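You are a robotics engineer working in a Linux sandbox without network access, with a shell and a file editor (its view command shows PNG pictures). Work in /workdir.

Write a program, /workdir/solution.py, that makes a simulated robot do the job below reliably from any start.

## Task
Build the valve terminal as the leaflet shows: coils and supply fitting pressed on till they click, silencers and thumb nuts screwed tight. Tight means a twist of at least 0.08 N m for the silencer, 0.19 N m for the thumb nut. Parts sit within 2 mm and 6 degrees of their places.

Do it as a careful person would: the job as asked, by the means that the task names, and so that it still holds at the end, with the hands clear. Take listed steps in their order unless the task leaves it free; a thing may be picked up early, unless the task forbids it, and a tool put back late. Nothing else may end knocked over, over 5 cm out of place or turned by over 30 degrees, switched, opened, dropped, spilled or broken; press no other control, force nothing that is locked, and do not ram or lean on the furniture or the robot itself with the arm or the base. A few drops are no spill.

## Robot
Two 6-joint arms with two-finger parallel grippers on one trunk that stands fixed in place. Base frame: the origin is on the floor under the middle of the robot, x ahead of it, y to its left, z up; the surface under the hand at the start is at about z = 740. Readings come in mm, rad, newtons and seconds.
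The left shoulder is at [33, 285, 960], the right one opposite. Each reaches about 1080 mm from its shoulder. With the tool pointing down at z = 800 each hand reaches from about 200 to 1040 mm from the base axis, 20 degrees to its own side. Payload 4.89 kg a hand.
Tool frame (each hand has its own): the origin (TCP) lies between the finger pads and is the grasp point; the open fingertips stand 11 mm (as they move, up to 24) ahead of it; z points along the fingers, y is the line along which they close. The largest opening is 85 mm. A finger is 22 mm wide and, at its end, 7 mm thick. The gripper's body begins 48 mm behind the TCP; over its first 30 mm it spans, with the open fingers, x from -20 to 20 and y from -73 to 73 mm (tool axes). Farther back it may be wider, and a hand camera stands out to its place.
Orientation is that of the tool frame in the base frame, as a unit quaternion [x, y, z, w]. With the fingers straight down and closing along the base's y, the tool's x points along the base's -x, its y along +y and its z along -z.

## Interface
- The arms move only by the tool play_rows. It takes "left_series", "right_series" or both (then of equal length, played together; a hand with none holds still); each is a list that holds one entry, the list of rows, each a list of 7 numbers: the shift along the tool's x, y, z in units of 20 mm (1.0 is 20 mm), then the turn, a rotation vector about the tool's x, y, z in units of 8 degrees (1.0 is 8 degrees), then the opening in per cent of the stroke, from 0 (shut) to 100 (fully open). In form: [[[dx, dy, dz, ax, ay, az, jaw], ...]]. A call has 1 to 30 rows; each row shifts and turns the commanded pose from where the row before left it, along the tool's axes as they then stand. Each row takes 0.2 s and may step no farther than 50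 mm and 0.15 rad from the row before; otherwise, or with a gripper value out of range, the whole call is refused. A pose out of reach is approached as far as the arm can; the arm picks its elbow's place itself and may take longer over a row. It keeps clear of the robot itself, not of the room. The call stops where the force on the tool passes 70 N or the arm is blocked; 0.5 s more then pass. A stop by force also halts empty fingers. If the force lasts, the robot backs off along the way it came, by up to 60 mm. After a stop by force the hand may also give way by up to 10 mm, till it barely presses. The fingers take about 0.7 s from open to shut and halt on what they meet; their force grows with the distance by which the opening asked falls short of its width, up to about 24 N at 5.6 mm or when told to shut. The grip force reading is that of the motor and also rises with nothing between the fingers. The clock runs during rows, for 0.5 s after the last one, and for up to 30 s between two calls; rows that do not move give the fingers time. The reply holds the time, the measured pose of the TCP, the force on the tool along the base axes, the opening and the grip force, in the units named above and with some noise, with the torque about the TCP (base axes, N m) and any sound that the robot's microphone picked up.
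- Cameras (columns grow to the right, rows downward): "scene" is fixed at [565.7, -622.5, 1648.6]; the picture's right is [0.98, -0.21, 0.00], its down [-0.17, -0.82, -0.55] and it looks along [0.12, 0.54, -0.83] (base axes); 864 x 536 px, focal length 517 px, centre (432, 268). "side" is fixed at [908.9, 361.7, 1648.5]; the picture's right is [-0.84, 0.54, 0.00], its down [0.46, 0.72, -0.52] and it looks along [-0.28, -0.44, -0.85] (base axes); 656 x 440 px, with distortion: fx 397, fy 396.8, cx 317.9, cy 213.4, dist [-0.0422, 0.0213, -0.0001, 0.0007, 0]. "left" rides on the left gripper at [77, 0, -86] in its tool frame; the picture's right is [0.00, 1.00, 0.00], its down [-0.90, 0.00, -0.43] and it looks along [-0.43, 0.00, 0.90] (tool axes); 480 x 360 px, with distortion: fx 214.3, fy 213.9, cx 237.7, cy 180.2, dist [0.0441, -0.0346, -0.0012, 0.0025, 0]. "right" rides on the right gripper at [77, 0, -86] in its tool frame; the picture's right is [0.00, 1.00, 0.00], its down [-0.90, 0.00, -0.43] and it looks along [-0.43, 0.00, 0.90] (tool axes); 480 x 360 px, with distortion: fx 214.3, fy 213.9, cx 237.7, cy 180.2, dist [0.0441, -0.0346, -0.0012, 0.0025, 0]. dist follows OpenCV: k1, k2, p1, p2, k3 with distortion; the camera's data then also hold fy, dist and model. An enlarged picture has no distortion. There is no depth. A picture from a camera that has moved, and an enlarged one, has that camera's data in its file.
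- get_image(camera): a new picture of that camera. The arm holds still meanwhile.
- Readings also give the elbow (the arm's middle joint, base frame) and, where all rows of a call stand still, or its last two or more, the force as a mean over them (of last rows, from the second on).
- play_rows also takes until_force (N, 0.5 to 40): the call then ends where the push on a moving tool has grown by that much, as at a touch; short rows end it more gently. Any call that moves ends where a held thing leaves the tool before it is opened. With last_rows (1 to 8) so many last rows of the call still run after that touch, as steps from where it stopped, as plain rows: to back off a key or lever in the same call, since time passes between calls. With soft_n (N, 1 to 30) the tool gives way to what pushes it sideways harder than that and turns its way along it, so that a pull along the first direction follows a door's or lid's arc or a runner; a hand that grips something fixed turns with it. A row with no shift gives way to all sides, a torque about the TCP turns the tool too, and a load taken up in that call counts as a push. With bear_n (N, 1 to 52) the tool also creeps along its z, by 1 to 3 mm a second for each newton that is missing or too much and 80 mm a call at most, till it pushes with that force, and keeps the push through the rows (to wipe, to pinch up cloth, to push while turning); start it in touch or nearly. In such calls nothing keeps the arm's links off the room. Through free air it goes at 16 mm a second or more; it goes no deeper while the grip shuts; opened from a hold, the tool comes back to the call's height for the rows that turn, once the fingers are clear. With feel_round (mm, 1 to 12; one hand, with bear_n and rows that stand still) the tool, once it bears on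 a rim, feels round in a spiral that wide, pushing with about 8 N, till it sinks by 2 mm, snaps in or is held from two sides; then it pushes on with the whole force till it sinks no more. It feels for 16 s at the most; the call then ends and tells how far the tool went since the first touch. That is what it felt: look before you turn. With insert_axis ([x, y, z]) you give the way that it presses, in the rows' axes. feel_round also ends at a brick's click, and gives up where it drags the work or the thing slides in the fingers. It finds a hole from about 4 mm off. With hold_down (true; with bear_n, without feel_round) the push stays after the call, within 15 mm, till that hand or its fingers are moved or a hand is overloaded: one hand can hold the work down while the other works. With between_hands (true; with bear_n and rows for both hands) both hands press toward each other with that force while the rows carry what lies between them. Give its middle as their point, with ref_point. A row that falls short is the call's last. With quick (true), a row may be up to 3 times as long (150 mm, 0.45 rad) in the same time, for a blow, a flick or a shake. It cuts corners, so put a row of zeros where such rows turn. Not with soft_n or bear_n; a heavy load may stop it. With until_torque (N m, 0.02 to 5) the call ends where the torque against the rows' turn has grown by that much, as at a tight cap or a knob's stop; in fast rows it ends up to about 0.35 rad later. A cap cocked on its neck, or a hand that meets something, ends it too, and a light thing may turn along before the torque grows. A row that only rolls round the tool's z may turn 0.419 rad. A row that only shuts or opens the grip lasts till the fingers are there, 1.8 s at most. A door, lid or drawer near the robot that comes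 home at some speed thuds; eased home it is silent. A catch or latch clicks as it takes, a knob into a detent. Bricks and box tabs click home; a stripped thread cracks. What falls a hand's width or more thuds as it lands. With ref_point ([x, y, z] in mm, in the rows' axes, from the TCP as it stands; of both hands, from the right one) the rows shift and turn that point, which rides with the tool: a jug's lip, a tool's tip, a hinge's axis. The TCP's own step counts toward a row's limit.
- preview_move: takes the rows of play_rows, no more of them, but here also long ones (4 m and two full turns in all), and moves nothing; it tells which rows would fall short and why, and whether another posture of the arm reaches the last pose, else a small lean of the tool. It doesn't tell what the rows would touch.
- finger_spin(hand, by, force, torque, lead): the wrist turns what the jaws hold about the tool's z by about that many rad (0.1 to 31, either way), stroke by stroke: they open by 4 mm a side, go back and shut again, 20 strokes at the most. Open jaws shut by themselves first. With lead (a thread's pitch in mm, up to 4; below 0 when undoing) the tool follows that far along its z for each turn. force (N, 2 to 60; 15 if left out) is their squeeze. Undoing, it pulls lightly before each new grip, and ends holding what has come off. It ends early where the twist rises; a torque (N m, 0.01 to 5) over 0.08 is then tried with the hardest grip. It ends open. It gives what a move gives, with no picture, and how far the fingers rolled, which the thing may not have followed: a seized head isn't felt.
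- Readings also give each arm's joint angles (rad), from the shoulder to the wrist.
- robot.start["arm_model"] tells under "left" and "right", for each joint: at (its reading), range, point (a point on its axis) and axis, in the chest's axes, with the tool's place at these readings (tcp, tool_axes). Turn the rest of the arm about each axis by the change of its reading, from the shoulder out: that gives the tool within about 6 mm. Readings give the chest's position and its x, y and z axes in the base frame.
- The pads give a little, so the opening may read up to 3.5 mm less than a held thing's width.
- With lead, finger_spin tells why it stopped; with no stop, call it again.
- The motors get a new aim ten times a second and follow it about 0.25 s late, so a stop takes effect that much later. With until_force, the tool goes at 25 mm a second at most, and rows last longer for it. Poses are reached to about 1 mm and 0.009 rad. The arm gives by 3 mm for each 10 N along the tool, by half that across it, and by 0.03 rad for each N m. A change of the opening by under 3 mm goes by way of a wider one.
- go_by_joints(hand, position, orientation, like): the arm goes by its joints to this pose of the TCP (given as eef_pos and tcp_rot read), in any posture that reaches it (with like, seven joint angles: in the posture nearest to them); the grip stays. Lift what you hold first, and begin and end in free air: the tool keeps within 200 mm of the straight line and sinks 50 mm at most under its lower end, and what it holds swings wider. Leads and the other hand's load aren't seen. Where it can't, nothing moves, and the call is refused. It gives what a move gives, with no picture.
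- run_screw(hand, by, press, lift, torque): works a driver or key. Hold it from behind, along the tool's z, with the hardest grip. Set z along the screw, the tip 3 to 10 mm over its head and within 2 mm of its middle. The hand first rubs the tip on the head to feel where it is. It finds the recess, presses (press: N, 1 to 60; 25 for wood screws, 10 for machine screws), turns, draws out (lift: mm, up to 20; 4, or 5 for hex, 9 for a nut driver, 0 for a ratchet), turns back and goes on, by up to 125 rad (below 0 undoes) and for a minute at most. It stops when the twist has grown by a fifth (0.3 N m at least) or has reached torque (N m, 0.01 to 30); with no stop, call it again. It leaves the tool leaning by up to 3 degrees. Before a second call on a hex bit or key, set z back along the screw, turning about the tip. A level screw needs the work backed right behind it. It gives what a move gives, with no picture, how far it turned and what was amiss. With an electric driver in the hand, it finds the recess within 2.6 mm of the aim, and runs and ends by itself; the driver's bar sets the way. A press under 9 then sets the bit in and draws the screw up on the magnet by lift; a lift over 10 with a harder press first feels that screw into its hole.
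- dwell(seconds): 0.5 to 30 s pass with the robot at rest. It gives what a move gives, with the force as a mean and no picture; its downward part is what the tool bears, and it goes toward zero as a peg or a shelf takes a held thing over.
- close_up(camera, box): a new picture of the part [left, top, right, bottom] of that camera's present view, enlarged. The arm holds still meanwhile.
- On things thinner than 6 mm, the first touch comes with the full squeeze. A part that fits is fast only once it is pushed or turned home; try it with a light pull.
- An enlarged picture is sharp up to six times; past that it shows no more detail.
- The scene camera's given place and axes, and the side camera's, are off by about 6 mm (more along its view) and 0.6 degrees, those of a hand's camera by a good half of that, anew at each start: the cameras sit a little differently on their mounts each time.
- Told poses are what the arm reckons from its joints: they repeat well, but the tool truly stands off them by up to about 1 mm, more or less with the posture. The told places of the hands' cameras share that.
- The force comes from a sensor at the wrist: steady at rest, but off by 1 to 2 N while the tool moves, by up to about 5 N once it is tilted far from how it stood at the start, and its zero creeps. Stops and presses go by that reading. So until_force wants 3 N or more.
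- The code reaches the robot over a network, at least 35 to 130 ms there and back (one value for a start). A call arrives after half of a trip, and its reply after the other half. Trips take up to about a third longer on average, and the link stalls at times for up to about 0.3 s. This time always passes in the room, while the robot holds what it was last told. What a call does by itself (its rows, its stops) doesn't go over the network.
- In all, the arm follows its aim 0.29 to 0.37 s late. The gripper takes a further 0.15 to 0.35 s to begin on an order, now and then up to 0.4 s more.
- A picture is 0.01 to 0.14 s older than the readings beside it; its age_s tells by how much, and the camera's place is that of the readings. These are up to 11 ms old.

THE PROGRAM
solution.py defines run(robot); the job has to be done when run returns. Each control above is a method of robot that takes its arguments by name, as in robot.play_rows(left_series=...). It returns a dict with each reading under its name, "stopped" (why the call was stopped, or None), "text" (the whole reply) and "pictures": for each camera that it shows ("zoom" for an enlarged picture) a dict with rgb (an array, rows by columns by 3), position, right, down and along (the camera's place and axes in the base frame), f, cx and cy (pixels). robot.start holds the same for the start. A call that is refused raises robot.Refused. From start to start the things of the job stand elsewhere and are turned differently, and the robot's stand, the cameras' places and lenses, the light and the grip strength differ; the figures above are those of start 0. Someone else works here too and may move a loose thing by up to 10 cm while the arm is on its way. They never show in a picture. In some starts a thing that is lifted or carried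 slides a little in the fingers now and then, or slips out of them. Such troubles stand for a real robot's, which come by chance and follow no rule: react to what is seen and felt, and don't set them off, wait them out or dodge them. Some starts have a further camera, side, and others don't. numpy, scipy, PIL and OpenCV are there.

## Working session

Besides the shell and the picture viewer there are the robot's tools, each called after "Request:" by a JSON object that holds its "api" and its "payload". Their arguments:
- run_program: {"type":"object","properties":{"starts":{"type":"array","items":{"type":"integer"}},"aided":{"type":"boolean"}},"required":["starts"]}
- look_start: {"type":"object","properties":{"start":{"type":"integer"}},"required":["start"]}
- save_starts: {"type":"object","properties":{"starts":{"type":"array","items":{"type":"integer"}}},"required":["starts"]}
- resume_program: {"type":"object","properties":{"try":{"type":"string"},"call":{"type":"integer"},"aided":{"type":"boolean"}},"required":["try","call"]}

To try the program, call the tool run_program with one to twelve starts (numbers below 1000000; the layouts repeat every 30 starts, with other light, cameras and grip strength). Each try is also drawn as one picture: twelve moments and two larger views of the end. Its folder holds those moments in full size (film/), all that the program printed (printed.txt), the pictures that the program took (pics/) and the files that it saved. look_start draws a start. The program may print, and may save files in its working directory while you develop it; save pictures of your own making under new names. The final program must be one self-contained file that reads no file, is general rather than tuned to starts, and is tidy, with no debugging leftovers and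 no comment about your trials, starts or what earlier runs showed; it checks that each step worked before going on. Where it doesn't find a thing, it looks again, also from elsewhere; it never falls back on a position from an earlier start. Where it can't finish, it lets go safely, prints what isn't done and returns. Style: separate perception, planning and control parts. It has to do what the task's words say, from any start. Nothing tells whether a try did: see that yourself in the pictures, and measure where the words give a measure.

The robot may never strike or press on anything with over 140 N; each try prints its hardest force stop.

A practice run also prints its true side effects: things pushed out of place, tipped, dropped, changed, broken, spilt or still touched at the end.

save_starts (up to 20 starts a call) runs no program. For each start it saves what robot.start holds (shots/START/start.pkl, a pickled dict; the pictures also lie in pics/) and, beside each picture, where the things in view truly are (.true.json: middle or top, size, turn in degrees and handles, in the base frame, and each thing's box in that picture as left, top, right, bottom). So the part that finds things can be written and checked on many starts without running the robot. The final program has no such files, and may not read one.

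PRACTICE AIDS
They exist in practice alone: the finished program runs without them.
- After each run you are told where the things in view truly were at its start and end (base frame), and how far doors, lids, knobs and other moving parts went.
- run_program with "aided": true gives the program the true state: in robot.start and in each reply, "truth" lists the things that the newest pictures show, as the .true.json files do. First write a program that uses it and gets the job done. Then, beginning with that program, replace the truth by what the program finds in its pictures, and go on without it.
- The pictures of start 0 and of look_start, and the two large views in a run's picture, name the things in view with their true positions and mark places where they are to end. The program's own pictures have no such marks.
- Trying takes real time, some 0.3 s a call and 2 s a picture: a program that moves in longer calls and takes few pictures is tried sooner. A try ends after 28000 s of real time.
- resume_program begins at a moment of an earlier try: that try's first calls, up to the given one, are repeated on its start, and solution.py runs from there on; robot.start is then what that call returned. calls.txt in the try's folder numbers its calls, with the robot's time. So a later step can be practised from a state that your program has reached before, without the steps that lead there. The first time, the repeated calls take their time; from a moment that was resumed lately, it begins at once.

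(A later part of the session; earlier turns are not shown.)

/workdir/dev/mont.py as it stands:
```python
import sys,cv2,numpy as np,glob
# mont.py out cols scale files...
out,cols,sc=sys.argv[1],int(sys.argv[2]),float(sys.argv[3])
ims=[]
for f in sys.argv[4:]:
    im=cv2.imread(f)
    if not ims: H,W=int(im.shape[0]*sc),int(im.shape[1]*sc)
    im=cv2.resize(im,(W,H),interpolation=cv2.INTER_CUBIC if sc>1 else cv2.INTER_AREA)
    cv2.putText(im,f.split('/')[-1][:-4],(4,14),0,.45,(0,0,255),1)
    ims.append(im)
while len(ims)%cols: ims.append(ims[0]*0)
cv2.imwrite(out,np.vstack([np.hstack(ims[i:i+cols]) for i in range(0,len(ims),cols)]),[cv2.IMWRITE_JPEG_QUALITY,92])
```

```bash
cd /workdir; sed -n 1,330p dev/src/6_job.py
```

```text
# ======================================================================
# JOB
# ======================================================================

@dataclass(eq=False)
class Seat:
    """place: the part's pose in the manifold's frame. entry: how far above that it meets its pins, stem or port.
    play: how far above it the part may stop when it has gone on. lean: how far the tool may lean, in degrees.
    torque: the twist that counts as tight."""
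    kind: Kind
    place: np.ndarray
    entry: float
    play: float
    lean: float
    snaps: bool = False
    torque: float = 0.0


THREAD_PITCH = 1.0
ATTEMPTS = 16

# How much more twist than needed is asked for, call by call: less and less, as the pads may slip before it is reached.
TORQUE_MARGINS = (0.055, 0.055, 0.055, 0.03, 0.03, 0.015, 0.01, 0.01)

# Where to try, along and across the pads, when a part stands on the rim of its seat.
HOPS = sorted(grid(np.arange(-3, 4) * 1.2, np.arange(-2, 3) * 1.2), key=lambda hop: np.hypot(hop[0], 1.3 * hop[1]))


def leaflet_steps(valve_order):
    """The seats of each step."""
    return [[Seat(SUPPLY_FITTING, shift(*SUPPLY_PORT, -0.5), 7, 3.5, 21, snaps=True),
             *(Seat(SILENCERS, shift(*port, -0.5), 7, 4.8, 2, torque=0.08) for port in EXHAUST_PORTS)],
            [Seat(SEAL_PLATES, shift(0, y, 0), PIN_TOP, 2.5, 31) for y in STATIONS],
            [Seat(VALVES[paint], shift(VALVE_X, y, 5), PIN_TOP - 5, 2.2, 31) for paint, y in zip(valve_order, STATIONS)],
            [Seat(COILS, shift(VALVE_X + STEM_X, y, 5 + STEM_FOOT), STEM_TOP - STEM_FOOT, 6, 21, snaps=True)
             for y in STATIONS],
            [Seat(CLAMP_BAR, shift(STUDS[0][0], 0, 35), STUD_TOP - 35, 3, 11)],
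            [Seat(THUMB_NUTS, shift(*stud, 41), STUD_TOP - 41, 10, 2, torque=0.19) for stud in STUDS]]


class Cell:
    """Both arms at the bench: moves one at a time and keeps the world up to date by looking."""

    def __init__(self, robot):
        self.arms = [Arm(robot, "right"), Arm(robot, "left")]
        self.world = None

    def travel(self, arm, pose, opening=None, held=None):
        """Takes the arm to the pose, with the part that it holds, once the other arm is out of the way."""
        for other in self.arms:
            if other is not arm and pose is not arm.home:
                self.park(other)
        load = apply(inverse(arm.tool) @ held.pose, held.kind.body.skin) if held else np.empty((0, 3))
        arm.jaw = arm.jaw if opening is None else opening
        poses = route(arm.kinematics, self.world.relief(held), arm.aim, pose, max(arm.jaw, arm.opening), load)
        if poses is None:
            raise Trouble(f"there is no free way for the {arm.hand} hand")
        arm.follow(poses)
        if poses[-1][2, 3] > pose[2, 3] + 0.5:
            arm.go(pose, 4, until_force=8)

    def park(self, arm):
        if norm(arm.aim[:3, 3] - arm.home[:3, 3]) > 20:
            if self.world:
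                self.travel(arm, arm.home)
            else:
                arm.go(arm.home)

    def visit(self, arm, target, distance, yaw=0, slant=14, aside=14):
        """Brings the arm's camera to where it sees the target. Tells whether there is such a place."""
        pose = viewpoint(arm.kinematics, self.world.relief(), target, distance, yaw, slant, aside)
        if pose is not None:
            self.travel(arm, pose, FULL_OPENING)
        return pose is not None

    def find_workplace(self):
        """Finds the manifold and the leaflet from high above."""
        arm = self.arms[0]
        self.park(self.arms[1])
        for x, y in ((720, 0), (820, -100), (620, -100), (720, 100), (720, -250), (520, 0)):
            arm.go(shift(x, y, 1060) @ pointing_down(0, 4))
            bench = grid(np.arange(x - 140, x + 200, 10), np.arange(y - 280, y + 281, 10), [BENCH_Z])
            view = arm.photograph(bench)
            arm.camera.balance(view, bench)
            manifold = find_manifold(view)
            for aside in (0, -80, 80) if manifold is not None else ():
                arm.go(arm.kinematics.pulled_in(bench_under(manifold) @ shift(20, aside, 320) @ pointing_down(0, 28)))
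                view = arm.photograph(apply(manifold, grid((120, 380), (-400, 400), (-24, 100))))
                leaflet = find_leaflet(view, bench_under(manifold))
                if leaflet is not None:
                    self.world = World(manifold, leaflet)
                    manifold = self.calibrate(arm)
                    self.world = World(manifold, fit(LEAFLET, leaflet, [view], reaches=(8, 5, 3))[0])
                    return
        raise Trouble("the manifold and its leaflet weren't found")

    def calibrate(self, arm):
        """Learns how the arm's camera sits and sees. Returns the manifold's pose."""
        manifold, views = self.world.manifold, []
        for more_yaw in (0, 35):
            for yaw, slant, aside, y in ((0, 30, 5, 0), (-75, 20, 10, 60), (75, 20, 10, -60), (-150, 10, 15, 0)):
                if self.visit(arm, apply(manifold, (0, y * arm.side, 0)), 250, (yaw + more_yaw) * arm.side, slant, aside):
                    span = (y * arm.side - 100, y * arm.side + 100) if y else (-157, 157)
                    if not views:
                        bench = apply(self.world.bench, grid(range(-200, 140, 10), range(-280, 281, 10), [0]))
                        arm.camera.balance(arm.photograph(bench), bench)
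                    views.append(arm.photograph(apply(manifold, grid((-35, 45), span, [0])), 8))
            self.visit(arm, apply(self.world.bench, (125 - 2 * more_yaw, 330 * arm.side, 0)), 340)
            pad_view = arm.photograph(apply(arm.tool, grid((-11, 11), (-50, 50), (0, 12))), 10)
            pose, score = calibrate(arm.camera, views, manifold, pad_view)
            if score > SURE:
                return pose
            arm.camera.mount = CAMERA_MOUNT
        raise Trouble(f"the {arm.hand} camera's pictures don't match the manifold")

    def read_leaflet(self):
        arm, leaflet = self.arms[0], self.world.leaflet
        for distance, yaw in ((380, 0), (300, 20), (300, -20)):
            if self.visit(arm, apply(leaflet, (90, 0, 0)), distance, yaw, 45, 10):
                order = read_valve_order([arm.photograph(apply(leaflet, np.c_[places, np.zeros(4)]), 30)
                                          for places in LEAFLET_VALVES], leaflet)
                if order:
                    return order
        raise Trouble("the leaflet couldn't be read")

    def sweep(self, arm, offset=0):
        """Views of the arm's half of the workstation."""
        bench, views = self.world.bench, []
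        for x, y in ((125, 330), (125, 110), (-115, 110), (-115, 330)):
            x, y = x + offset, (y + offset) * arm.side
            if self.visit(arm, apply(bench, (x, y, 0)), 340):
                views += [arm.photograph(apply(bench, grid((x - 130, x + 130), (at - 165, at + 165), [0])))
                          for at in (y - 125, y + 125)]
        return views

    def survey(self):
        """Finds everything. Returns the steps that the leaflet shows."""
        self.find_workplace()
        views = self.sweep(self.arms[0])
        steps = leaflet_steps(self.read_leaflet())
        self.calibrate(self.arms[1])
        views += self.sweep(self.arms[1])
        kinds, world = [seat.kind for step in steps for seat in step], self.world
        world.parts = [Part(kind, world.bench, known=False) for kind in kinds]
        for seen in find_parts(views, kinds, world.fixed, world.bench):
            world.take_in(seen)
        return steps

    def review(self, point, yaws=(-50, 50), distance=270):
        """Looks round the point from two sides and brings the parts there up to date. Returns the views."""
        world, point = self.world, np.array([*point[:2], BENCH_Z + 10])
        arm = min(self.arms, key=lambda a: norm(a.kinematics.base - point) + 0.3 * norm(a.aim[:3, 3] - point))
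        views = [arm.photograph(point[None], distance - 140) for yaw in yaws if self.visit(arm, point, distance, yaw)]
        for part in world.parts:
            others = world.things(part)
            if part.known and not part.fast and in_sight(part, views, others) > 1:
                seen = (verify if part.seated else refine)(part.kind, part.pose, views, others)
                part.known = seen.score > POSSIBLE
                if seen.sure and not (part.seated and norm(seen.middle - part.middle) < 5):
                    part.update(seen)
        missing = [part.kind for part in world.parts if not part.known]
        for seen in find_parts(views, missing, world.things(), world.bench):
            if seen.score > seen.kind.sure + 0.05:
                world.take_in(seen)
        return views

    def search(self, part, goal):
        """Looks for a part that isn't known: round where it last was, at its goal, and then all over the bench."""
        places = sorted(apply(self.world.bench, grid((-130, 20, 170), range(-360, 361, 180), [0])),
                        key=lambda place: norm(place - part.middle))
        guesses, sightings = [part.pose, goal], [Part(part.kind, part.pose)]

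        def sighted(views):
            if not part.known:
                sightings.append(find_stray(views, part.kind, guesses, self.world.things(), self.world.bench))
                if sightings[-1].sure:
                    part.update(sightings[-1])
            return part.known

        for place in (part.middle, *places):
            if sighted(self.review(place)):
                return
            first = sightings[-1]
            if first.score > LIKELY or len(sightings) == 2:
                guesses.append(first.pose)
                if sighted(self.review(first.middle if first.score > LIKELY else place, (-100, 0, 100), 240)):
                    return
                second = sightings[-1]
                if norm(first.middle - second.middle) < 5 and min(first.score, second.score) > part.kind.sure - 0.1:
                    break
        best = max(sightings, key=lambda seen: seen.score)
        if best.score > LIKELY:
            part.update(best)

    def look_at(self, arm, part):
        """Measures the part anew from where the arm is. Tells whether it is still there."""
        view = arm.photograph(apply(part.pose, part.kind.body.corners), 12)
        others = self.world.things(part)
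        seen = refine(part.kind, part.pose, [view], others, (6, 4, 2, 1, 0.6))
        if seen.score < part.kind.sure + 0.1:
            again = recognise(Spot(0, view, view.project(part.middle), part.middle), [view], [part.kind], others)
            if again and again.score > seen.score + 0.05 and not clashes(again, others, view.eye):
                seen = again
        if seen.score > LIKELY:
            part.update(seen)
        part.known = seen.score > LIKELY or (seen.score > POSSIBLE and part.sure)
        return part.known

    def locate(self, arm, things, point):
        """How these things lie off their known poses for this arm, as it stands, near that point."""
        view, whole = arm.photograph(point[None], 75), joined(things)
        others = [other for other in self.world.things() if not any(other.pose is thing.pose for thing in things)]
        pose, score = fit(*whole, [view], (3, 3, 0.3, 0.002, 0.002, 0.01), (3, 1.5, 0.8, 0.5), others)
        return pose @ inverse(whole.pose) if score > LIKELY else np.eye(4)


class Planner:
    """Decides which part is moved next, and how."""

    def __init__(self, world, arms, steps):
        self.world, self.arms, self.seats, self.built = world, arms, list(itertools.chain(*steps)), {}

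    def open_seats(self):
        return [seat for seat in self.seats if seat not in self.built]

    def loose(self):
        return [part for part in self.world.parts if part.known and part not in self.built.values()]

    def goal(self, seat):
        return self.world.manifold @ seat.place

    def last_seat(self, kind):
        return [seat for seat in self.seats if seat.kind is kind][-1]

    def is_in(self, part, seat):
        """Whether the part sits on the seat, fastened or not."""
        error = min((step_between(self.goal(seat), pose) for pose in variants(part.kind, part.pose)),
                    key=lambda step: norm(step[3:]))
        return (part.known and norm(error[:2]) < 3 and abs(error[2]) < seat.play + 0.7 and
                norm(error[3:]) < np.radians(12 if seat.snaps or seat.torque else 4))

    def base(self, seat):
        """What shows where the seat is: a coil's own valve, or else the manifold with the parts nearby."""
        point = self.goal(seat)[:3, 3]
        near = sorted(self.built.values(), key=lambda part: norm(part.middle - point))
        if seat.kind is COILS:
            return [part.placed for part in near if part.kind.body not in (COIL, PLATE)][:1]
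        return [self.world.fixed[0], *(part.placed for part in near if norm(part.middle - point) < 90)]

    def finished(self, relief, before=None):
        """The relief with the terminal built up to that seat."""
        seats = itertools.takewhile(lambda seat: seat is not before, self.seats)
        return Relief(self.world.bench, [Placed(seat.kind.body, self.goal(seat)) for seat in seats], relief)

    def direct(self, part, seat):
        return plan_direct(part, self.goal(seat), self.world.relief(part), self.arms, seat.lean)

    def relay(self, part, seat, least_way=0):
        """A transfer to a free spot that stays free and from which the part can be built in."""
        relief, goal = self.world.relief(part), self.goal(seat)
        spots = [(spot, cost) for spot, cost in relay_spots(part, goal, self.finished(relief), self.arms, self.world.bench)
                 if norm(spot - part.middle) > least_way]
        later = self.finished(relief, before=seat)
        return plan_relay(part, spots, relief, self.arms, lambda there: plan_direct(there, goal, later, self.arms, seat.lean))

    def onward(self, part, seat):
        return self.direct(part, seat) or self.relay(part, seat)

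    def drag(self, part, seat):
        return self.onward(part, seat) or plan_drag(part, self.world, self.arms)

    def aside(self, part):
        return self.relay(part, self.last_seat(part.kind), least_way=60)

    def obstacles(self, part):
        """The loose parts that keep the fingers from this one."""
        def free(without):
            return reachable_grasps(part, self.world.relief(part, *without), self.arms, rough=True)

        neighbours = sorted(self.loose(), key=lambda other: norm(other.middle - part.middle))[1:5]
        for count in range(4):
            groups = list(filter(free, itertools.combinations(neighbours, count)))
            if groups:
                return itertools.chain(*groups)
        return []

    def choose(self, seat):
        """The part to move next for this seat, and a function that plans its transfer."""
        def urgency(part):
            x, y, _ = apply(inverse(self.world.manifold), part.middle)
            transfer = self.direct(part, seat)
            return not (-45 < x < 70 and abs(y) < 165), transfer.cost if transfer else np.inf

        parts = sorted((part for part in self.loose() if part.kind is seat.kind), key=urgency)
        if not parts:
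            raise Lost(f"a {seat.kind.name} is nowhere to be seen")
        for part in parts:
            if self.onward(part, seat):
                return part, partial(self.onward, part, seat)
        for other in filter(self.aside, itertools.chain.from_iterable(map(self.obstacles, parts))):
            return other, partial(self.aside, other)
        for part in parts:
            if plan_drag(part, self.world, self.arms):
                return part, partial(self.drag, part, seat)
        parts[0].known = False
        raise Trouble(f"no hand can get at the {seat.kind.name}")

    def gets_hemmed_in(self, part):
        """Whether the valves and coils, once built in, would stand in the way of grasping this part."""
        ground = self.world.ground
        now, later = (reachable_grasps(part, relief, self.arms)
                      for relief in (ground, self.finished(ground, before=self.last_seat(CLAMP_BAR))))
        return bool(part.known and now and (not later or later[0][0] > now[0][0] + 15) and self.aside(part))


class Job:
    """Builds the terminal seat by seat."""

    def __init__(self, robot):
        self.robot, self.cell, self.planner = robot, Cell(robot), None
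        self.part = None    # the part that is being handled
        self.hold = None    # its pose in the tool's frame while it is held

    @property
    def world(self):
        return self.cell.world

    def approach(self, plan):
        """Brings a hand over the part and plans its transfer from what the hand sees there."""
        transfer = plan()
```

```bash
cd /workdir; sed -n 331,700p dev/src/6_job.py; cat dev/mk.sh dev/data.py dev/sum.sh
```

```text
        for _ in range(4):
            if not transfer:
                break
            arm = transfer.arm
            over = arm.kinematics.pulled_in(raised(transfer.grasp.tool, 55))
            self.cell.travel(arm, over, max(transfer.grasp.opening, 45))
            if not self.cell.look_at(arm, self.part):
                raise Trouble(f"the {self.part.kind.name} isn't where it was")
            earlier, transfer = transfer, plan()
            change = step_between(earlier.grasp.tool, transfer.grasp.tool) if transfer else None
            if transfer and transfer.arm is arm and norm(change[:3]) < 15 and norm(change[3:]) < 0.3:
                return transfer
        if not transfer:
            raise Trouble(f"there is no way to grasp the {self.part.kind.name}")
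        return transfer

    def grasp(self, arm, grasp):
        name = self.part.kind.name
        self.cell.travel(arm, raised(grasp.tool, 25), grasp.opening)
        arm.trim(raised(grasp.tool, 25))
        if arm.lower(arm.aim[2, 3] - grasp.tool[2, 3], 5, 2.5):
            if arm.tool[2, 3] - grasp.tool[2, 3] > 2.5:
                raise Trouble(f"the fingers met something beside the {name}")
            arm.lift(1)
        hold = shift(0, -apply(inverse(arm.tool), grasp.tool[:3, 3])[1], 0) @ inverse(arm.tool) @ grasp.pose
        arm.set_jaw(0)
        if not -4 < arm.opening - grasp.width < 3 and (grasp.exact or not arm.holding):
            arm.set_jaw(grasp.opening)
            raise Trouble(f"the fingers missed the {name}")
        self.hold = hold

    def drag(self, arm, start, end):
        """Presses the shut fingertips on the part and draws it along."""
        self.cell.travel(arm, raised(start, 25), 0)
        arm.trim(raised(start, 25))
        if not arm.lower(30, 4) or arm.tool[2, 3] - start[2, 3] > 8:
            raise Trouble(f"the fingertips didn't come down on the {self.part.kind.name}")
        way = shift(*(end - start)[:2, 3])
        arm.play([arm.aim] * 5 + arm.kinematics.line(arm.aim, way @ arm.aim, 3.2), bear_n=10, until_force=25)
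        self.part.pose, arm.aim = way @ self.part.pose, arm.tool
        arm.lift(50)
        self.cell.review(self.part.middle)

    def take_up(self, arm, height):
        """Lifts the hand, and lets go of what it holds if that doesn't come."""
        try:
            arm.lift(height, until_force=25)
        except Trouble:
            if arm.held_back and self.hold is not None:
                self.let_go(arm, 4)
            raise

    def check_hold(self, arm):
        self.part.pose = arm.tool @ self.hold
        if not arm.holding:
            raise Trouble(f"the {self.part.kind.name} slipped out")

    def carry(self, arm, pose):
        """Takes the held part to that pose and sees how it then sits in the fingers. Tells whether that is clear."""
        body = self.part.kind.body
        self.check_hold(arm)
        self.cell.travel(arm, pose @ inverse(self.hold), held=self.part)
        self.check_hold(arm)
        self.hold, clear = measure_hold(body, self.hold, arm.photograph(apply(self.part.pose, body.corners), 6))
        self.check_hold(arm)
        return clear

    def let_go(self, arm, wider):
        self.part.pose, self.hold = arm.tool @ self.hold, None
        arm.set_jaw(arm.opening + wider)
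        arm.lift(50)

    def set_down(self, arm, target):
        """Puts the held part on the bench."""
        self.carry(arm, raised(target, 15))
        tool = raised(target, 15) @ inverse(self.hold)
        if tilt(tool) > 115 and reaches(arm.kinematics, self.world.relief(self.part), raised(tool, -10)):
            arm.go(tool)
        arm.lower(25, 4)
        self.let_go(arm, 8)

    def aim(self, arm, seat, target):
        """The pose of the tool that puts the held part in its seat, from what the hand sees just above it."""
        clear = self.carry(arm, raised(target, seat.entry + 10))
        tool = self.cell.locate(arm, self.planner.base(seat), target[:3, 3]) @ target @ inverse(self.hold)
        if not (clear and self.world.relief(self.part).clears(raised(tool, 1.5), arm.opening, 1) and
                arm.kinematics.spare(raised(tool, seat.entry)) > 0):
            raise Trouble(f"the {seat.kind.name} has slid too far in the fingers")
        return tool

    def feel_in(self, arm, seat, tool, hops):
        """Lowers the part onto its seat; where it stands on the rim, lifts it and tries close by.
        Tells whether it has gone on."""
        across = unit(tool[:3, 1] * (1, 1, 0))
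        for x, y in hops:
            start = shift(*(x * np.cross(across, UP) + y * across)) @ raised(tool, seat.entry + 3)
            arm.follow([raised(arm.aim, max(0, start[2, 3] - arm.aim[2, 3])), *arm.kinematics.line(arm.aim, start, 40)])
            arm.trim(start)
            for force in (4, 5, 7, 9):
                before = arm.tool[2, 3] - tool[2, 3]
                arm.lower(before + 5, force)
                self.check_hold(arm)
                height = arm.tool[2, 3] - tool[2, 3]
                if height < seat.play or arm.clicked:
                    return True
                if before - height < 0.5 and height > seat.entry - 2.5:
                    break
        return False

    def put_on(self, arm, seat, target):
        """Puts the held part on its seat. Returns its pose when it is all the way home."""
        self.take_up(arm, 30)
        for count in (5, 15):
            tool = self.aim(arm, seat, target)
            if self.feel_in(arm, seat, tool, HOPS[:count]):
                return tool @ self.hold
        raise Trouble(f"the {seat.kind.name} didn't go onto its seat")

    def press_home(self, arm, home):
        """Presses the part on till it clicks: in the grip, and if need be with the fingertips from above."""
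        for force in (8, 14):
            if not arm.clicked:
                arm.lower(10, force, 1.0)
        self.let_go(arm, 4)
        if not arm.clicked:
            top = apply(home, (0, 0, self.part.kind.body.high[:, 2].max()))
            touching = make_pose(top, arm.aim[:3, :3]) @ shift(0, 0, -tip_reach(0))
            arm.set_jaw(0)
            arm.go(raised(touching, 12))
            arm.lower(35, 35, 1.0)
            gap = arm.tool[2, 3] - touching[2, 3]
            arm.lift(45)
            arm.set_jaw(45)
            if not arm.clicked and abs(gap) > 1.2:
                raise Trouble(f"the {self.part.kind.name} didn't click")

    def screw_tight(self, arm, seat, home):
        """Turns the part till it is tight, and once more from a fresh grip to be sure of it.
        A part that only spins is left in the grip, to be taken off again."""
        width, tight = arm.opening, 0
        heights = sorted(((home @ inverse(self.hold))[2, 3], arm.tool[2, 3]))
        for margin in TORQUE_MARGINS:
            upright = shift(*home[:2, 3], np.clip(arm.tool[2, 3], *heights)) @ pointing_down(heading(-arm.tool[:3, 0]))
            error = step_between(arm.tool, upright)
            if arm.jaw > 0 or norm(error[:3]) > 1.5 or norm(error[3:]) > 0.04:
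                arm.set_jaw(width + 8)
                arm.go(upright)
                arm.trim(upright)
            tight += arm.spin(31, seat.torque + margin, THREAD_PITCH) > seat.torque + 0.005
            if tight == 2 or arm.opening < width:
                break
        self.hold = inverse(arm.tool) @ home
        if not tight:
            arm.set_jaw(0)
            raise Trouble(f"the {seat.kind.name} didn't get tight")
        self.let_go(arm, 3)

    def build_in(self, arm, grasp, seat, target):
        """Grasps the part, puts it on its seat unless it stands there already, and fastens it."""
        home = shift(*self.part.pose[:2, 3], target[2, 3])
        self.grasp(arm, grasp)
        arm.sounds = ""
        if not self.planner.is_in(self.part, seat):
            home = self.put_on(arm, seat, target)
        for part in self.planner.built.values():
            part.fast = part.fast or bool(gap_between(Placed(seat.kind.body, target), part.placed) < 2)
        if seat.snaps:
            self.press_home(arm, home)
        elif seat.torque:
            self.screw_tight(arm, seat, home)
        else:
            self.let_go(arm, 4)

    def confirm(self, arm, seat):
        """Checks in a picture that the part sits in its place."""
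        part, goal = self.part, self.planner.goal(seat)
        offset = self.cell.locate(arm, self.planner.base(seat), goal[:3, 3])
        view = arm.photograph(apply(goal, part.kind.body.corners), 12)
        seen = verify(part.kind, offset @ goal, [view], self.world.things(part))
        part.pose = inverse(offset) @ seen.pose
        if seen.score < POSSIBLE or not self.planner.is_in(part, seat):
            raise Trouble(f"the {part.kind.name} isn't in its place")
        part.pose, part.seated, part.fast = goal, True, bool(seat.snaps or seat.torque)
        self.planner.built[seat] = part

    def move(self, part, plan, seat=None):
        """Carries out one transfer: onto the seat, or to another place on the bench."""
        self.part = part
        arm, grasp, target, final, _ = self.approach(plan)
        if not grasp.width:
            self.drag(arm, grasp.tool, carried(grasp, target))
        elif not final:
            self.grasp(arm, grasp)
            self.take_up(arm, 30)
            self.set_down(arm, target)
        else:
            if seat.snaps or seat.torque or not self.planner.is_in(part, seat):
                self.build_in(arm, grasp, seat, target)
            self.confirm(arm, seat)

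    def working_arm(self):
        return max(self.cell.arms, key=lambda arm: norm(arm.aim[:3, 3] - arm.home[:3, 3]))

    def empty_hand(self):
        """Gets the working hand clear, and puts down what it holds."""
        arm = self.working_arm()
        if arm.aim[2, 3] < BENCH_Z + 130:
            self.take_up(arm, 40)
        if self.hold is None:
            return
        self.part.pose = arm.tool @ self.hold
        if not arm.holding:
            self.part.known, self.hold = False, None
            return
        relief = self.world.relief(self.part)
        spots = relay_spots(self.part, arm.tool, self.planner.finished(relief), [arm], self.world.bench)
        spots = [(spot, cost) for spot, cost in spots if norm((spot - self.part.middle)[:2]) > 50]
        target = plan_set_down(self.part, self.hold, arm, spots, relief)
        if target is None:
            arm.lower(arm.aim[2, 3] - BENCH_Z, 4, 2.5)
            self.let_go(arm, 4)
        else:
            self.set_down(arm, target)

    def recover(self):
        """Empties the hand and looks how things stand where the trouble was."""
        place, planner = self.working_arm().tool[:3, 3], self.planner
        self.empty_hand()
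        if self.part and not self.part.known:
            self.cell.search(self.part, planner.goal(planner.open_seats()[0]))
        elif self.part:
            self.cell.review(place)
        planner.built = {seat: part for seat, part in planner.built.items() if part.known and part.seated}

    def attempt(self, action):
        """Tries the action once, and recovers from any trouble that it meets."""
        self.part = None
        for step in [action] + [self.recover] * 4:
            try:
                return step()
            except (Trouble, self.robot.Refused) as trouble:
                print(f"Trouble: {trouble}")
        raise Lost("the hand can't get clear")

    def advance(self, seat):
        for part in self.world.parts:
            if part.kind is seat.kind and not part.known:
                self.cell.search(part, self.planner.goal(seat))
        self.move(*self.planner.choose(seat), seat)

    def make_room(self):
        for part in self.planner.loose():
            for _ in range(3):
                if self.planner.gets_hemmed_in(part):
                    self.attempt(partial(self.move, part, partial(self.planner.aside, part)))

    def build(self):
        steps = self.cell.survey()
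        self.planner = Planner(self.world, self.cell.arms, steps)
        self.fill_seats(first_valve=steps[2][0])

    def fill_seats(self, first_valve):
        tries = Counter()
        while self.planner.open_seats():
            seat = self.planner.open_seats()[0]
            if seat is first_valve and not tries[seat]:
                self.make_room()
            tries[seat] += 1
            if tries[seat] > ATTEMPTS:
                raise Lost(f"too many tries with the {seat.kind.name} have failed")
            self.attempt(partial(self.advance, seat))

    def finish(self):
        """Leaves both hands empty and clear, and says what isn't done."""
        for action in (self.empty_hand, *(partial(self.cell.park, arm) for arm in self.cell.arms)):
            try:
                action()
            except (Trouble, self.robot.Refused) as trouble:
                print(f"While clearing up: {trouble}")
        missing = [seat.kind.name for seat in self.planner.open_seats()] if self.planner else ["everything"]
        print(f"Not done: {', '.join(missing)}." if missing else "The valve terminal is built.")


def run(robot):
    job = Job(robot)
    try:
        job.build()
    except (Trouble, Lost, robot.Refused) as trouble:
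        print(f"Giving up: {trouble}")
    finally:
        job.finish()
#!/bin/bash
# mk.sh [resume-state [stop]]
cd /workdir; cat dev/src/*.py dev/log.py dev/hooks.py > solution.py
[ -n "$1" ] && printf "RESUME = '$1'\nSTOP = ${2:-18}\n" >> solution.py
cd /tmp; python -c "import runpy; runpy.run_path('/workdir/solution.py')"; date
import sys,glob,pickle,os,types
import numpy as np, cv2
sys.path.insert(0,'/workdir/dev')
def source(parts='*'):
    return ''.join(open(f).read() for f in sorted(glob.glob('/workdir/dev/src/*.py')))
_d=f'/tmp/S{os.getpid()}'; os.makedirs(_d,exist_ok=True); open(_d+'/S.py','w').write(source()); sys.path.insert(0,_d)
import S
from S import *
from truth import truth
np.set_printoptions(precision=2,suppress=True,linewidth=160)
def mkview(d,cam):
    v=View.__new__(View); v.rgb=d['rgb']; v.f=d['f']; v.centre=d['centre']; v.size=np.array(v.rgb.shape[1::-1]); v.tool=d['tool']; v.opening=d['opening']; v.camera=cam; return v
def runs():
    r={}
    for f in sorted(glob.glob('/workdir/runs/*/views.pkl')): r[int(f.split('start')[1].split('/')[0])]=os.path.dirname(f)
    return r
def load(s):
    p=runs()[s]; raw=pickle.load(open(p+'/views.pkl','rb')); cams={h:Camera() for h in('left','right')}
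    V=[(h,t,mkview(d,cams[h])) for h,t,d in raw]
    if not os.path.exists(p+'/cal.pkl'):
        cal={}
        for h in cams:
            top=[v for a,t,v in V if a==h and t=='top'][0]
            cams[h].balance(top,grid(np.arange(580,921,10),np.arange(-280,281,10),[BENCH_Z])); M=find_manifold(top)
            M2,sc=calibrate(cams[h],[v for a,t,v in V if a==h and t=='calib'],M,[v for a,t,v in V if a==h and t=='pads'][0])
            cal[h]=(M2,cams[h].mount,cams[h].tint,cams[h].level)
        pickle.dump(cal,open(p+'/cal.pkl','wb'))
    cal=pickle.load(open(p+'/cal.pkl','rb'))
    for h in cams: _,cams[h].mount,cams[h].tint,cams[h].level=cal[h]
    return V,{h:cal[h][0] for h in cal}
def ortho(views,Ms,z,xr,yr,res=1.0):
    xs=np.arange(xr[1],xr[0],-res); ys=np.arange(yr[1],yr[0],-res)
    P=grid(xs,ys,[z]); best=np.full(len(P),1e9); out=np.zeros((len(P),3),np.float32)
    for h,v in views:
        W=apply(Ms[h],P); px=v.project(W); ok=((px>1)&(px<v.size-2)).all(1)
        c=cv2.remap(np.float32(v.rgb)/v.grey,np.float32(px).reshape(len(xs),len(ys),2),None,cv2.INTER_CUBIC).reshape(-1,3)
        d=norm(W-v.eye); k=ok&(d<best); out[k]=c[k]; best[k]=d[k]
    return out.reshape(len(xs),len(ys),3)
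def u8(im): return np.ascontiguousarray(np.uint8(np.clip(im*150,0,255))[:,:,::-1])
KINDS={k.name:k for k in [SUPPLY_FITTING,SILENCERS,SEAL_PLATES,*VALVES.values(),COILS,CLAMP_BAR,THUMB_NUTS]}
def hits(v,body,pose,others=(),size=320,reach=.8):
    o=visible_outline(v,body,pose,others)
    px=v.project(apply(pose,body.corners)); c=(px.min(0)+px.max(0))/2; z=size/(np.ptp(px,axis=0).max()*1.2+6)
    A=np.c_[z*np.eye(2),size/2-z*c]; im=cv2.warpAffine(np.ascontiguousarray(v.rgb[:,:,::-1]),A,(size,size),flags=cv2.INTER_CUBIC)
    if len(o.points)>2:
        m=match_edges(v,o,pose,reach); h=m.strength*ramp(np.abs(misfit(v,m,pose))/(0.8+0.25*m.scale),2,1)
        for q,k in zip(v.project(apply(pose,o.points))*z+A[:,2],h): cv2.circle(im,tuple(np.int32(q*16)),18,(255*(1-k),255*k,255*(1-k)),-1,cv2.LINE_AA,4)
    return im
def sheet(ims,cols,f='/workdir/v/a.png'):
    ims=list(ims)
    while len(ims)%cols: ims.append(0*ims[0])
    cv2.imwrite(f,np.vstack([np.hstack(ims[i:i+cols]) for i in range(0,len(ims),cols)]))
def mkworld(d,s):
    W=World(d['M'],d['L']); W.parts=[Part(KINDS[n],*r) for n,*r in d['parts']]
    st=pickle.load(open(f'/workdir/shots/{s%30}/start.pkl','rb')); rob=types.SimpleNamespace(start=st); arms=[Arm(rob,'right'),Arm(rob,'left')]
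    for a,aim in zip(arms,d.get('aims',())): a.aim=aim
    P=Planner(W,arms,leaflet_steps(d['order'])); P.built={P.seats[i]:W.parts[j] for i,j in d['built'].items()}
    return W,P
def mkviews(raw):
    cams={}
    return [mkview(d,cams.setdefault(c[2],Camera(*c))) for d,c in raw]
def ps(p): return f'{p.kind.name}{p.middle.round()}t{tilt(p.pose):.0f}s{p.score:.2f}' if p else None
def sno(f): return int(f.split('start')[1].split('/')[0])
#!/bin/bash
# sum.sh NNN : troubles of each start of that run
for d in /workdir/runs/$1_start*; do echo "--- $(basename $d) $(grep == $d/log.txt | tail -1)"; awk '/^== call/{c=$3" b"$5} /^(!!|CRASH|survey)/{print c, $0}' $d/log.txt | sed 's/!! Trouble: //; s/hand didn.t get to its place (stopped in row [0-9]* ([a-z]* hand)//' | grep -v 'survey 18$' | cut -c1-150 | head -${2:-14}; done
```

```bash
cd /workdir; ls runs/020_start20 runs/020_start20/pics; cat runs/020_start20/log.txt | cut -c1-200| tail -30; cat dev/log.py dev/hooks.py
```

```text
runs/020_start20:
calls.txt
film
film.png
log.txt
pics
printed.txt
solution.py

runs/020_start20/pics:
000_left.json
000_left.png
000_right.json
000_right.png
000_scene.json
000_scene.png
000_side.json
000_side.png
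003_zoom.json
003_zoom.png
006_zoom.json
006_zoom.png
008_zoom.json
008_zoom.png
009_zoom.json
009_zoom.png
012_zoom.json
012_zoom.png
015_zoom.json
015_zoom.png
019_zoom.json
019_zoom.png
022_zoom.json
022_zoom.png
024_zoom.json
024_zoom.png
025_zoom.json
025_zoom.png
028_zoom.json
028_zoom.png
029_zoom.json
029_zoom.png
031_zoom.json
031_zoom.png
032_zoom.json
032_zoom.png
035_zoom.json
035_zoom.png
036_zoom.json
036_zoom.png
038_zoom.json
038_zoom.png
039_zoom.json
039_zoom.png
042_zoom.json
042_zoom.png
043_zoom.json
043_zoom.png
045_zoom.json
045_zoom.png
046_zoom.json
046_zoom.png
   #1 2s l 8  [ 450.1  519.5 1049.6] F [-0.2  0.5  0.1] Tz -0.02 w 85.0 
   #2 5s r 8  [ 719.4    0.6 1059.6] F [-0.3  0.4 -0.2] Tz 0.0 w 85.0 
   #4 8s r 5  [ 735.4   -2.6 1060.7] F [-1.   0.1 -1.7] Tz 0.0 w 85.0 
   #6 11s r 7  [695.4  -2.5 934.9] F [-1.   0.5 -0.1] Tz -0.01 w 85.0 
   #9 14s r 14  [716.4 -57.6 927.6] F [ 0.  -0.5  0. ] Tz 0.0 w 85.0 
   #11 20s r 25  [714.8  52.8 927.6] F [-0.2 -0.4 -0.2] Tz 0.02 w 85.0 
   #13 27s r 30  [696.4  17.6 919.5] F [-0.6  0.  -0.3] Tz 0.02 w 85.0 
   #14 29s r 6  [693.2  10.9 918.6] F [-0.6  0.3 -0.2] Tz 0.01 w 85.0 
   #16 35s r 25  [ 836.6 -331.5  981.7] F [-0.6 -0.4  0. ] Tz -0.02 w 85.0 
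calibrated right [721.94  -5.41 762.7 ] [-6.1  -0.55  2.46  0.39 -0.07  0.22] 0.9
   #18 38s r 4  [ 841.1 -336.   984.4] F [-0.2 -0.2  0.4] Tz -0.01 w 85.0 
   #21 41s r 9  [ 841.2 -115.1  983.5] F [-0.1 -1.2  0.3] Tz 0.0 w 85.0 
   #24 43s r 9  [ 601.8 -115.3  984.7] F [ 0.4 -0.9  0.3] Tz 0.0 w 85.0 
   #27 46s r 9  [ 601.8 -335.1  984.7] F [-0.3  0.1  0. ] Tz -0.01 w 85.0 
   #30 50s r 13  [ 772.2    1.5 1061.3] F [-1.9  0.1 -1.8] Tz 0.0 w 85.0 
   #33 52s r 6  [ 835.1  -34.7 1005.3] F [-0.9  0.3 -1.6] Tz -0.03 w 85.0 
   #36 54s r 9  [ 833.9   34.8 1004.6] F [-1.   0.  -1.8] Tz 0.04 w 85.0 
!! Giving up: the leaflet couldn't be read
   #39 59s r 20  [ 448.5 -518.2 1050.4] F [-0.4 -0.3  0. ] Tz -0.01 w 85.0 
!! Not done: everything.

# ---- dev logging ----
import pickle, time as _time, traceback
np.set_printoptions(precision=2, suppress=True, linewidth=200)
_LOG = open('log.txt', 'w', buffering=1)
def log(*a): print(*[round(float(x), 2) if isinstance(x, (float, np.floating)) else x for x in a], file=_LOG)
def sb(a, b): return step_between(a, b) * [1, 1, 1, 57.3, 57.3, 57.3]
class Spy:
    def __init__(s, r): s.r, s.start, s.Refused, s.n, s.t0 = r, r.start, r.Refused, 0, _time.time()
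    def __getattr__(s, name):
        def call(**k):
            try: rep = getattr(s.r, name)(**k)
            except Exception as e: log('REFUSED', name, e); raise
            s.n += 1; s.last = {**s.last, **rep}
            h = k.get('hand') or k.get('camera') or ('left' if 'left_series' in k else 'right')
            if name not in ('close_up', 'get_image'):
                opts = {a: b for a, b in k.items() if 'series' not in a and a != 'hand'}
                extra = [l for l in rep['text'].split('\n') if l.strip() and not l.startswith(('left_', 'right_', 'time', 'chest', 'left joints', 'right joints'))]
                extra = [l.replace('the force on the tool changed by as much as was asked', 'FORCE').replace("; the commanded pose now lies on the row's line, as far along as the tool got", '').replace(' (left hand)', '').replace(' (right hand)', '') for l in extra]
                rows = k.get(h + '_series', [[]])[0]
                log(f"   #{s.n} {rep['time']:.0f}s {h[0]} {name if name != 'play_rows' else len(rows)}", opts or '', np.array(rep[h + '_eef_pos']), 'F', np.array(rep[h + '_wrist_force']), 'Tz', rep[h + '_torque'][2], 'w', rep[h + '_gripper_width'], ' / '.join(extra)[:260])
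            return rep
        return call
_N = [0]
def snap(tag, v, things, others=()):
    im = cv2.resize(np.ascontiguousarray(v.rgb[:, :, ::-1]), None, fx=1.5, fy=1.5, interpolation=cv2.INTER_CUBIC)
    for body, pose in things:
        o = visible_outline(v, body, pose, [t for t in others if t.body is not body or not np.allclose(t.pose, pose, atol=5)])
        if len(o.points) > 2:
            m = match_edges(v, o, pose, .8); h = m.strength * ramp(np.abs(misfit(v, m, pose)) / (0.8 + 0.25 * m.scale), 2, 1)
            for q, k in zip((v.project(apply(pose, o.points)) + .5) * 1.5 - .5, h): cv2.circle(im, tuple(np.int32(q * 16)), 18, (255 * (1 - k), 255 * k, 255 * (1 - k)), -1, cv2.LINE_AA, 4)
    _N[0] += 1; cv2.imwrite(f'd{_N[0]:03d}_{tag}.jpg', im)

# ---- dev hooks ----
import builtins as _b, random
def print(*a, file=None):
    if file is None: _b.print('!!', *[str(x).replace('; the commanded pose is now the measured one', '') for x in a], file=_LOG)
    else: _b.print(*a, file=file)
_last = {}
def _wrap(owner, name, after=None, before=None):
    real = owner[name] if isinstance(owner, dict) else getattr(owner, name)
    def f(*a, **k):
        c = before(*a, **k) if before else None
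        r = real(*a, **k)
        if after: after(r, c, *a, **k)
        return r
    owner.__setitem__(name, f) if isinstance(owner, dict) else setattr(owner, name, f)
def _fit(r, c, body, pose, views, *a, **k): _last.update(fit=(body, pose, r, views))
_wrap(globals(), 'fit', _fit)
_wrap(globals(), 'verify', lambda r, c, kind, pose, *a: _last.update(refine=(pose, r)))
_wrap(Arm, 'photograph', lambda r, c, *a, **k: _last.update(view=r))
def _raw(v): return dict(rgb=v.rgb, f=v.f, centre=v.centre, tool=v.tool, opening=v.opening), (v.camera.mount, v.camera.tint, v.camera.level)
def _state(job):
    W = job.world; built = {job.planner.seats.index(s): W.parts.index(p) for s, p in job.planner.built.items()} if job.planner else {}
    return dict(M=W.manifold, L=W.leaflet, order=_last['order'], parts=[(p.kind.name, p.pose, p.score, p.known, p.fast, p.seated) for p in W.parts], built=built,
                cams=[(a.camera.mount, a.camera.tint, a.camera.level, a.jaw) for a in job.cell.arms], aims=[a.aim for a in job.cell.arms], truth=job.robot.last.get('truth'))
def _keep(tag, v, body, pose, others=(), prior=None):
    snap(tag, v, [Placed(body, pose)], others)
    name = [k.name for k in _KINDS.values() if k.body is body]
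    if name: pickle.dump((*_raw(v), name, pose, prior, _state(_last['job'])), open(f'd{_N[0]:03d}_{tag}.pkl', 'wb'))
_KINDS = {k.name: k for k in [SUPPLY_FITTING, SILENCERS, SEAL_PLATES, *VALVES.values(), COILS, CLAMP_BAR, THUMB_NUTS]}
def _s(p): return f'{p.kind.name}{p.middle.round()}t{tilt(p.pose):.0f}s{p.score:.2f}'
def _look(r, c, cell, arm, p): _keep('look', _last['view'], *p.placed, cell.world.things(p), c); log(f'look d{_N[0]}', _s(p), 'moved', sb(c, p.pose).round(1), r)
_wrap(Cell, 'look_at', _look, lambda cell, arm, p: p.pose)
def _hold(r, c, body, hold, v): _keep('hold', v, body, v.tool @ r[0], (), hold); log(f'hold d{_N[0]}', sb(hold, r[0]).round(1), r[1], fit(body, r[0], [v.from_the_hand()], (.01,) * 6, (.5,))[1])
_wrap(globals(), 'measure_hold', _hold)
def _loc(r, c, cell, arm, things, *a):
    b, p, res, vs = _last['fit']; _keep('base', vs[0], b, res[0], [o for o in cell.world.things() if not any(o.pose is t.pose for t in things)]); log(f'base d{_N[0]}', sb(p, res[0]).round(1), res[1])
_wrap(Cell, 'locate', _loc)
_confirm = Job.confirm
def _conf(job, arm, seat):
    try: return _confirm(job, arm, seat)
    finally:
        p, r = _last['refine']; _keep('done', _last['view'], *r.placed, job.world.things(job.part), p); log(f'confirm d{_N[0]}', r.kind.name, sb(p, r.pose).round(1), r.score)
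Job.confirm = _conf
_wrap(Job, 'approach', lambda t, c, job, plan: log('pick', job.part.kind.name, t.arm.hand, 'final' if t.final else f'relay to {t.target[:3, 3].round()} tilt {tilt(t.target):.0f}', 'w', t.grasp.width, t.grasp.opening, 'lean', round(180 - tilt(t.grasp.tool)), 'cost', round(t.cost), '' if t.grasp.exact else 'rough'))
_wrap(Job, 'feel_in', lambda r, c, job, arm, seat, tool, hops: log('in', seat.kind.name, r, sb(tool, arm.tool)[:3].round(1), 'calls', job.robot.n - c), lambda job, *a: job.robot.n)
def _rev(views, c, cell, point, *a):
    _N[0] += 1; pickle.dump(([_raw(v) for v in views], c[1], _state(_last['job'])), open(f'd{_N[0]:03d}_views.pkl', 'wb'))
    log(f'review d{_N[0]}', point[:2].round(), len(views), f'{_time.process_time() - c[2]:.0f}s', *[_s(p) if p.known else 'GONE ' + p.kind.name for p, (k, m) in zip(cell.world.parts, c[0]) if k != p.known or norm(m - p.middle) > 4])
_wrap(Cell, 'review', _rev, lambda cell, *a: ([(p.known, p.middle) for p in cell.world.parts], _state(_last['job']), _time.process_time()))
_wrap(globals(), 'find_stray', lambda r, c, *a: log('stray', _s(r), f'{_time.process_time() - c:.0f}s'), lambda *a: _time.process_time())
def _fp(r, c, views, wanted, *a):
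    if len(wanted) == 18: pickle.dump(([_raw(v) for v in views], _state(_last['job']), None), open('d000_views.pkl', 'wb'))
_wrap(globals(), 'find_parts', _fp)
_wrap(Cell, 'survey', lambda r, c, cell: log('survey', sum(p.known for p in cell.world.parts), *[_s(p) for p in cell.world.parts if not p.sure]))
_wrap(Cell, 'calibrate', lambda r, c, cell, arm: log('calibrated', arm.hand, r[:3, 3], sb(CAMERA_MOUNT, arm.camera.mount), _last['fit'][2][1]))
_wrap(Cell, 'read_leaflet', lambda r, c, cell: (log('order', r), _last.update(order=r)))
def _dump(job, *a):
    if not job.planner or not job.robot.n: return
    log(f'== call {job.robot.n} built {len(job.planner.built)} sim {job.robot.last["time"]:.0f}s real {_time.time() - job.robot.t0:.0f}s cpu {_time.process_time():.0f}s')
    pickle.dump(_state(job), open(f'state{job.robot.n}.pkl', 'wb'))
def _before(job, *a):
    _dump(job)
    if len(job.planner.built) >= STOP or _time.time() - job.robot.t0 > LIMIT: raise Lost('dev stop')
_wrap(Job, 'attempt', before=_before)
_wrap(Job, 'finish', before=_dump)
_wrap(Job, '__init__', lambda r, c, job, robot: _last.update(job=job))
_run = run
RESUME, STOP, LIMIT = None, 99, 3000
def run(robot):
    try: _dev(robot)
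    except Exception: log('CRASH', traceback.format_exc()); _b.print('CRASH')
def _dev(robot):
    robot = Spy(robot); robot.last = robot.start
    if not RESUME: return _run(robot)
    first = pickle.load(open(f"/workdir/shots/{int(RESUME.split('start')[1].split('/')[0]) % 30}/start.pkl", 'rb'))
    robot.start = {**first, **robot.start, 'pictures': first['pictures']}
    d = pickle.load(open('/workdir/runs/' + RESUME, 'rb')); _last['order'] = d['order']
    job = Job(robot); W = job.cell.world = World(d['M'], d['L']); steps = leaflet_steps(d['order']); job.planner = Planner(W, job.cell.arms, steps)
    W.parts = [Part(_KINDS[n], *r) for n, *r in d['parts']]; job.planner.built = {job.planner.seats[i]: W.parts[j] for i, j in d['built'].items()}
    for p in job.planner.built.values(): p.seated = True
    for a, c in zip(job.cell.arms, d['cams']): a.camera.mount, a.camera.tint, a.camera.level, a.jaw = c
    if 'experiment' in globals(): return experiment(job)
    try: job.fill_seats(steps[2][0])
    except Lost as e: print('Giving up', e)
    job.finish()
```

```bash
cd /workdir; python dev/mont.py v/a.png 3 1 runs/020_start20/pics/{006,038,039,042,043,046}_zoom.png; ls runs/020_start20/pics/*.png | wc -l
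```

```text
26
```

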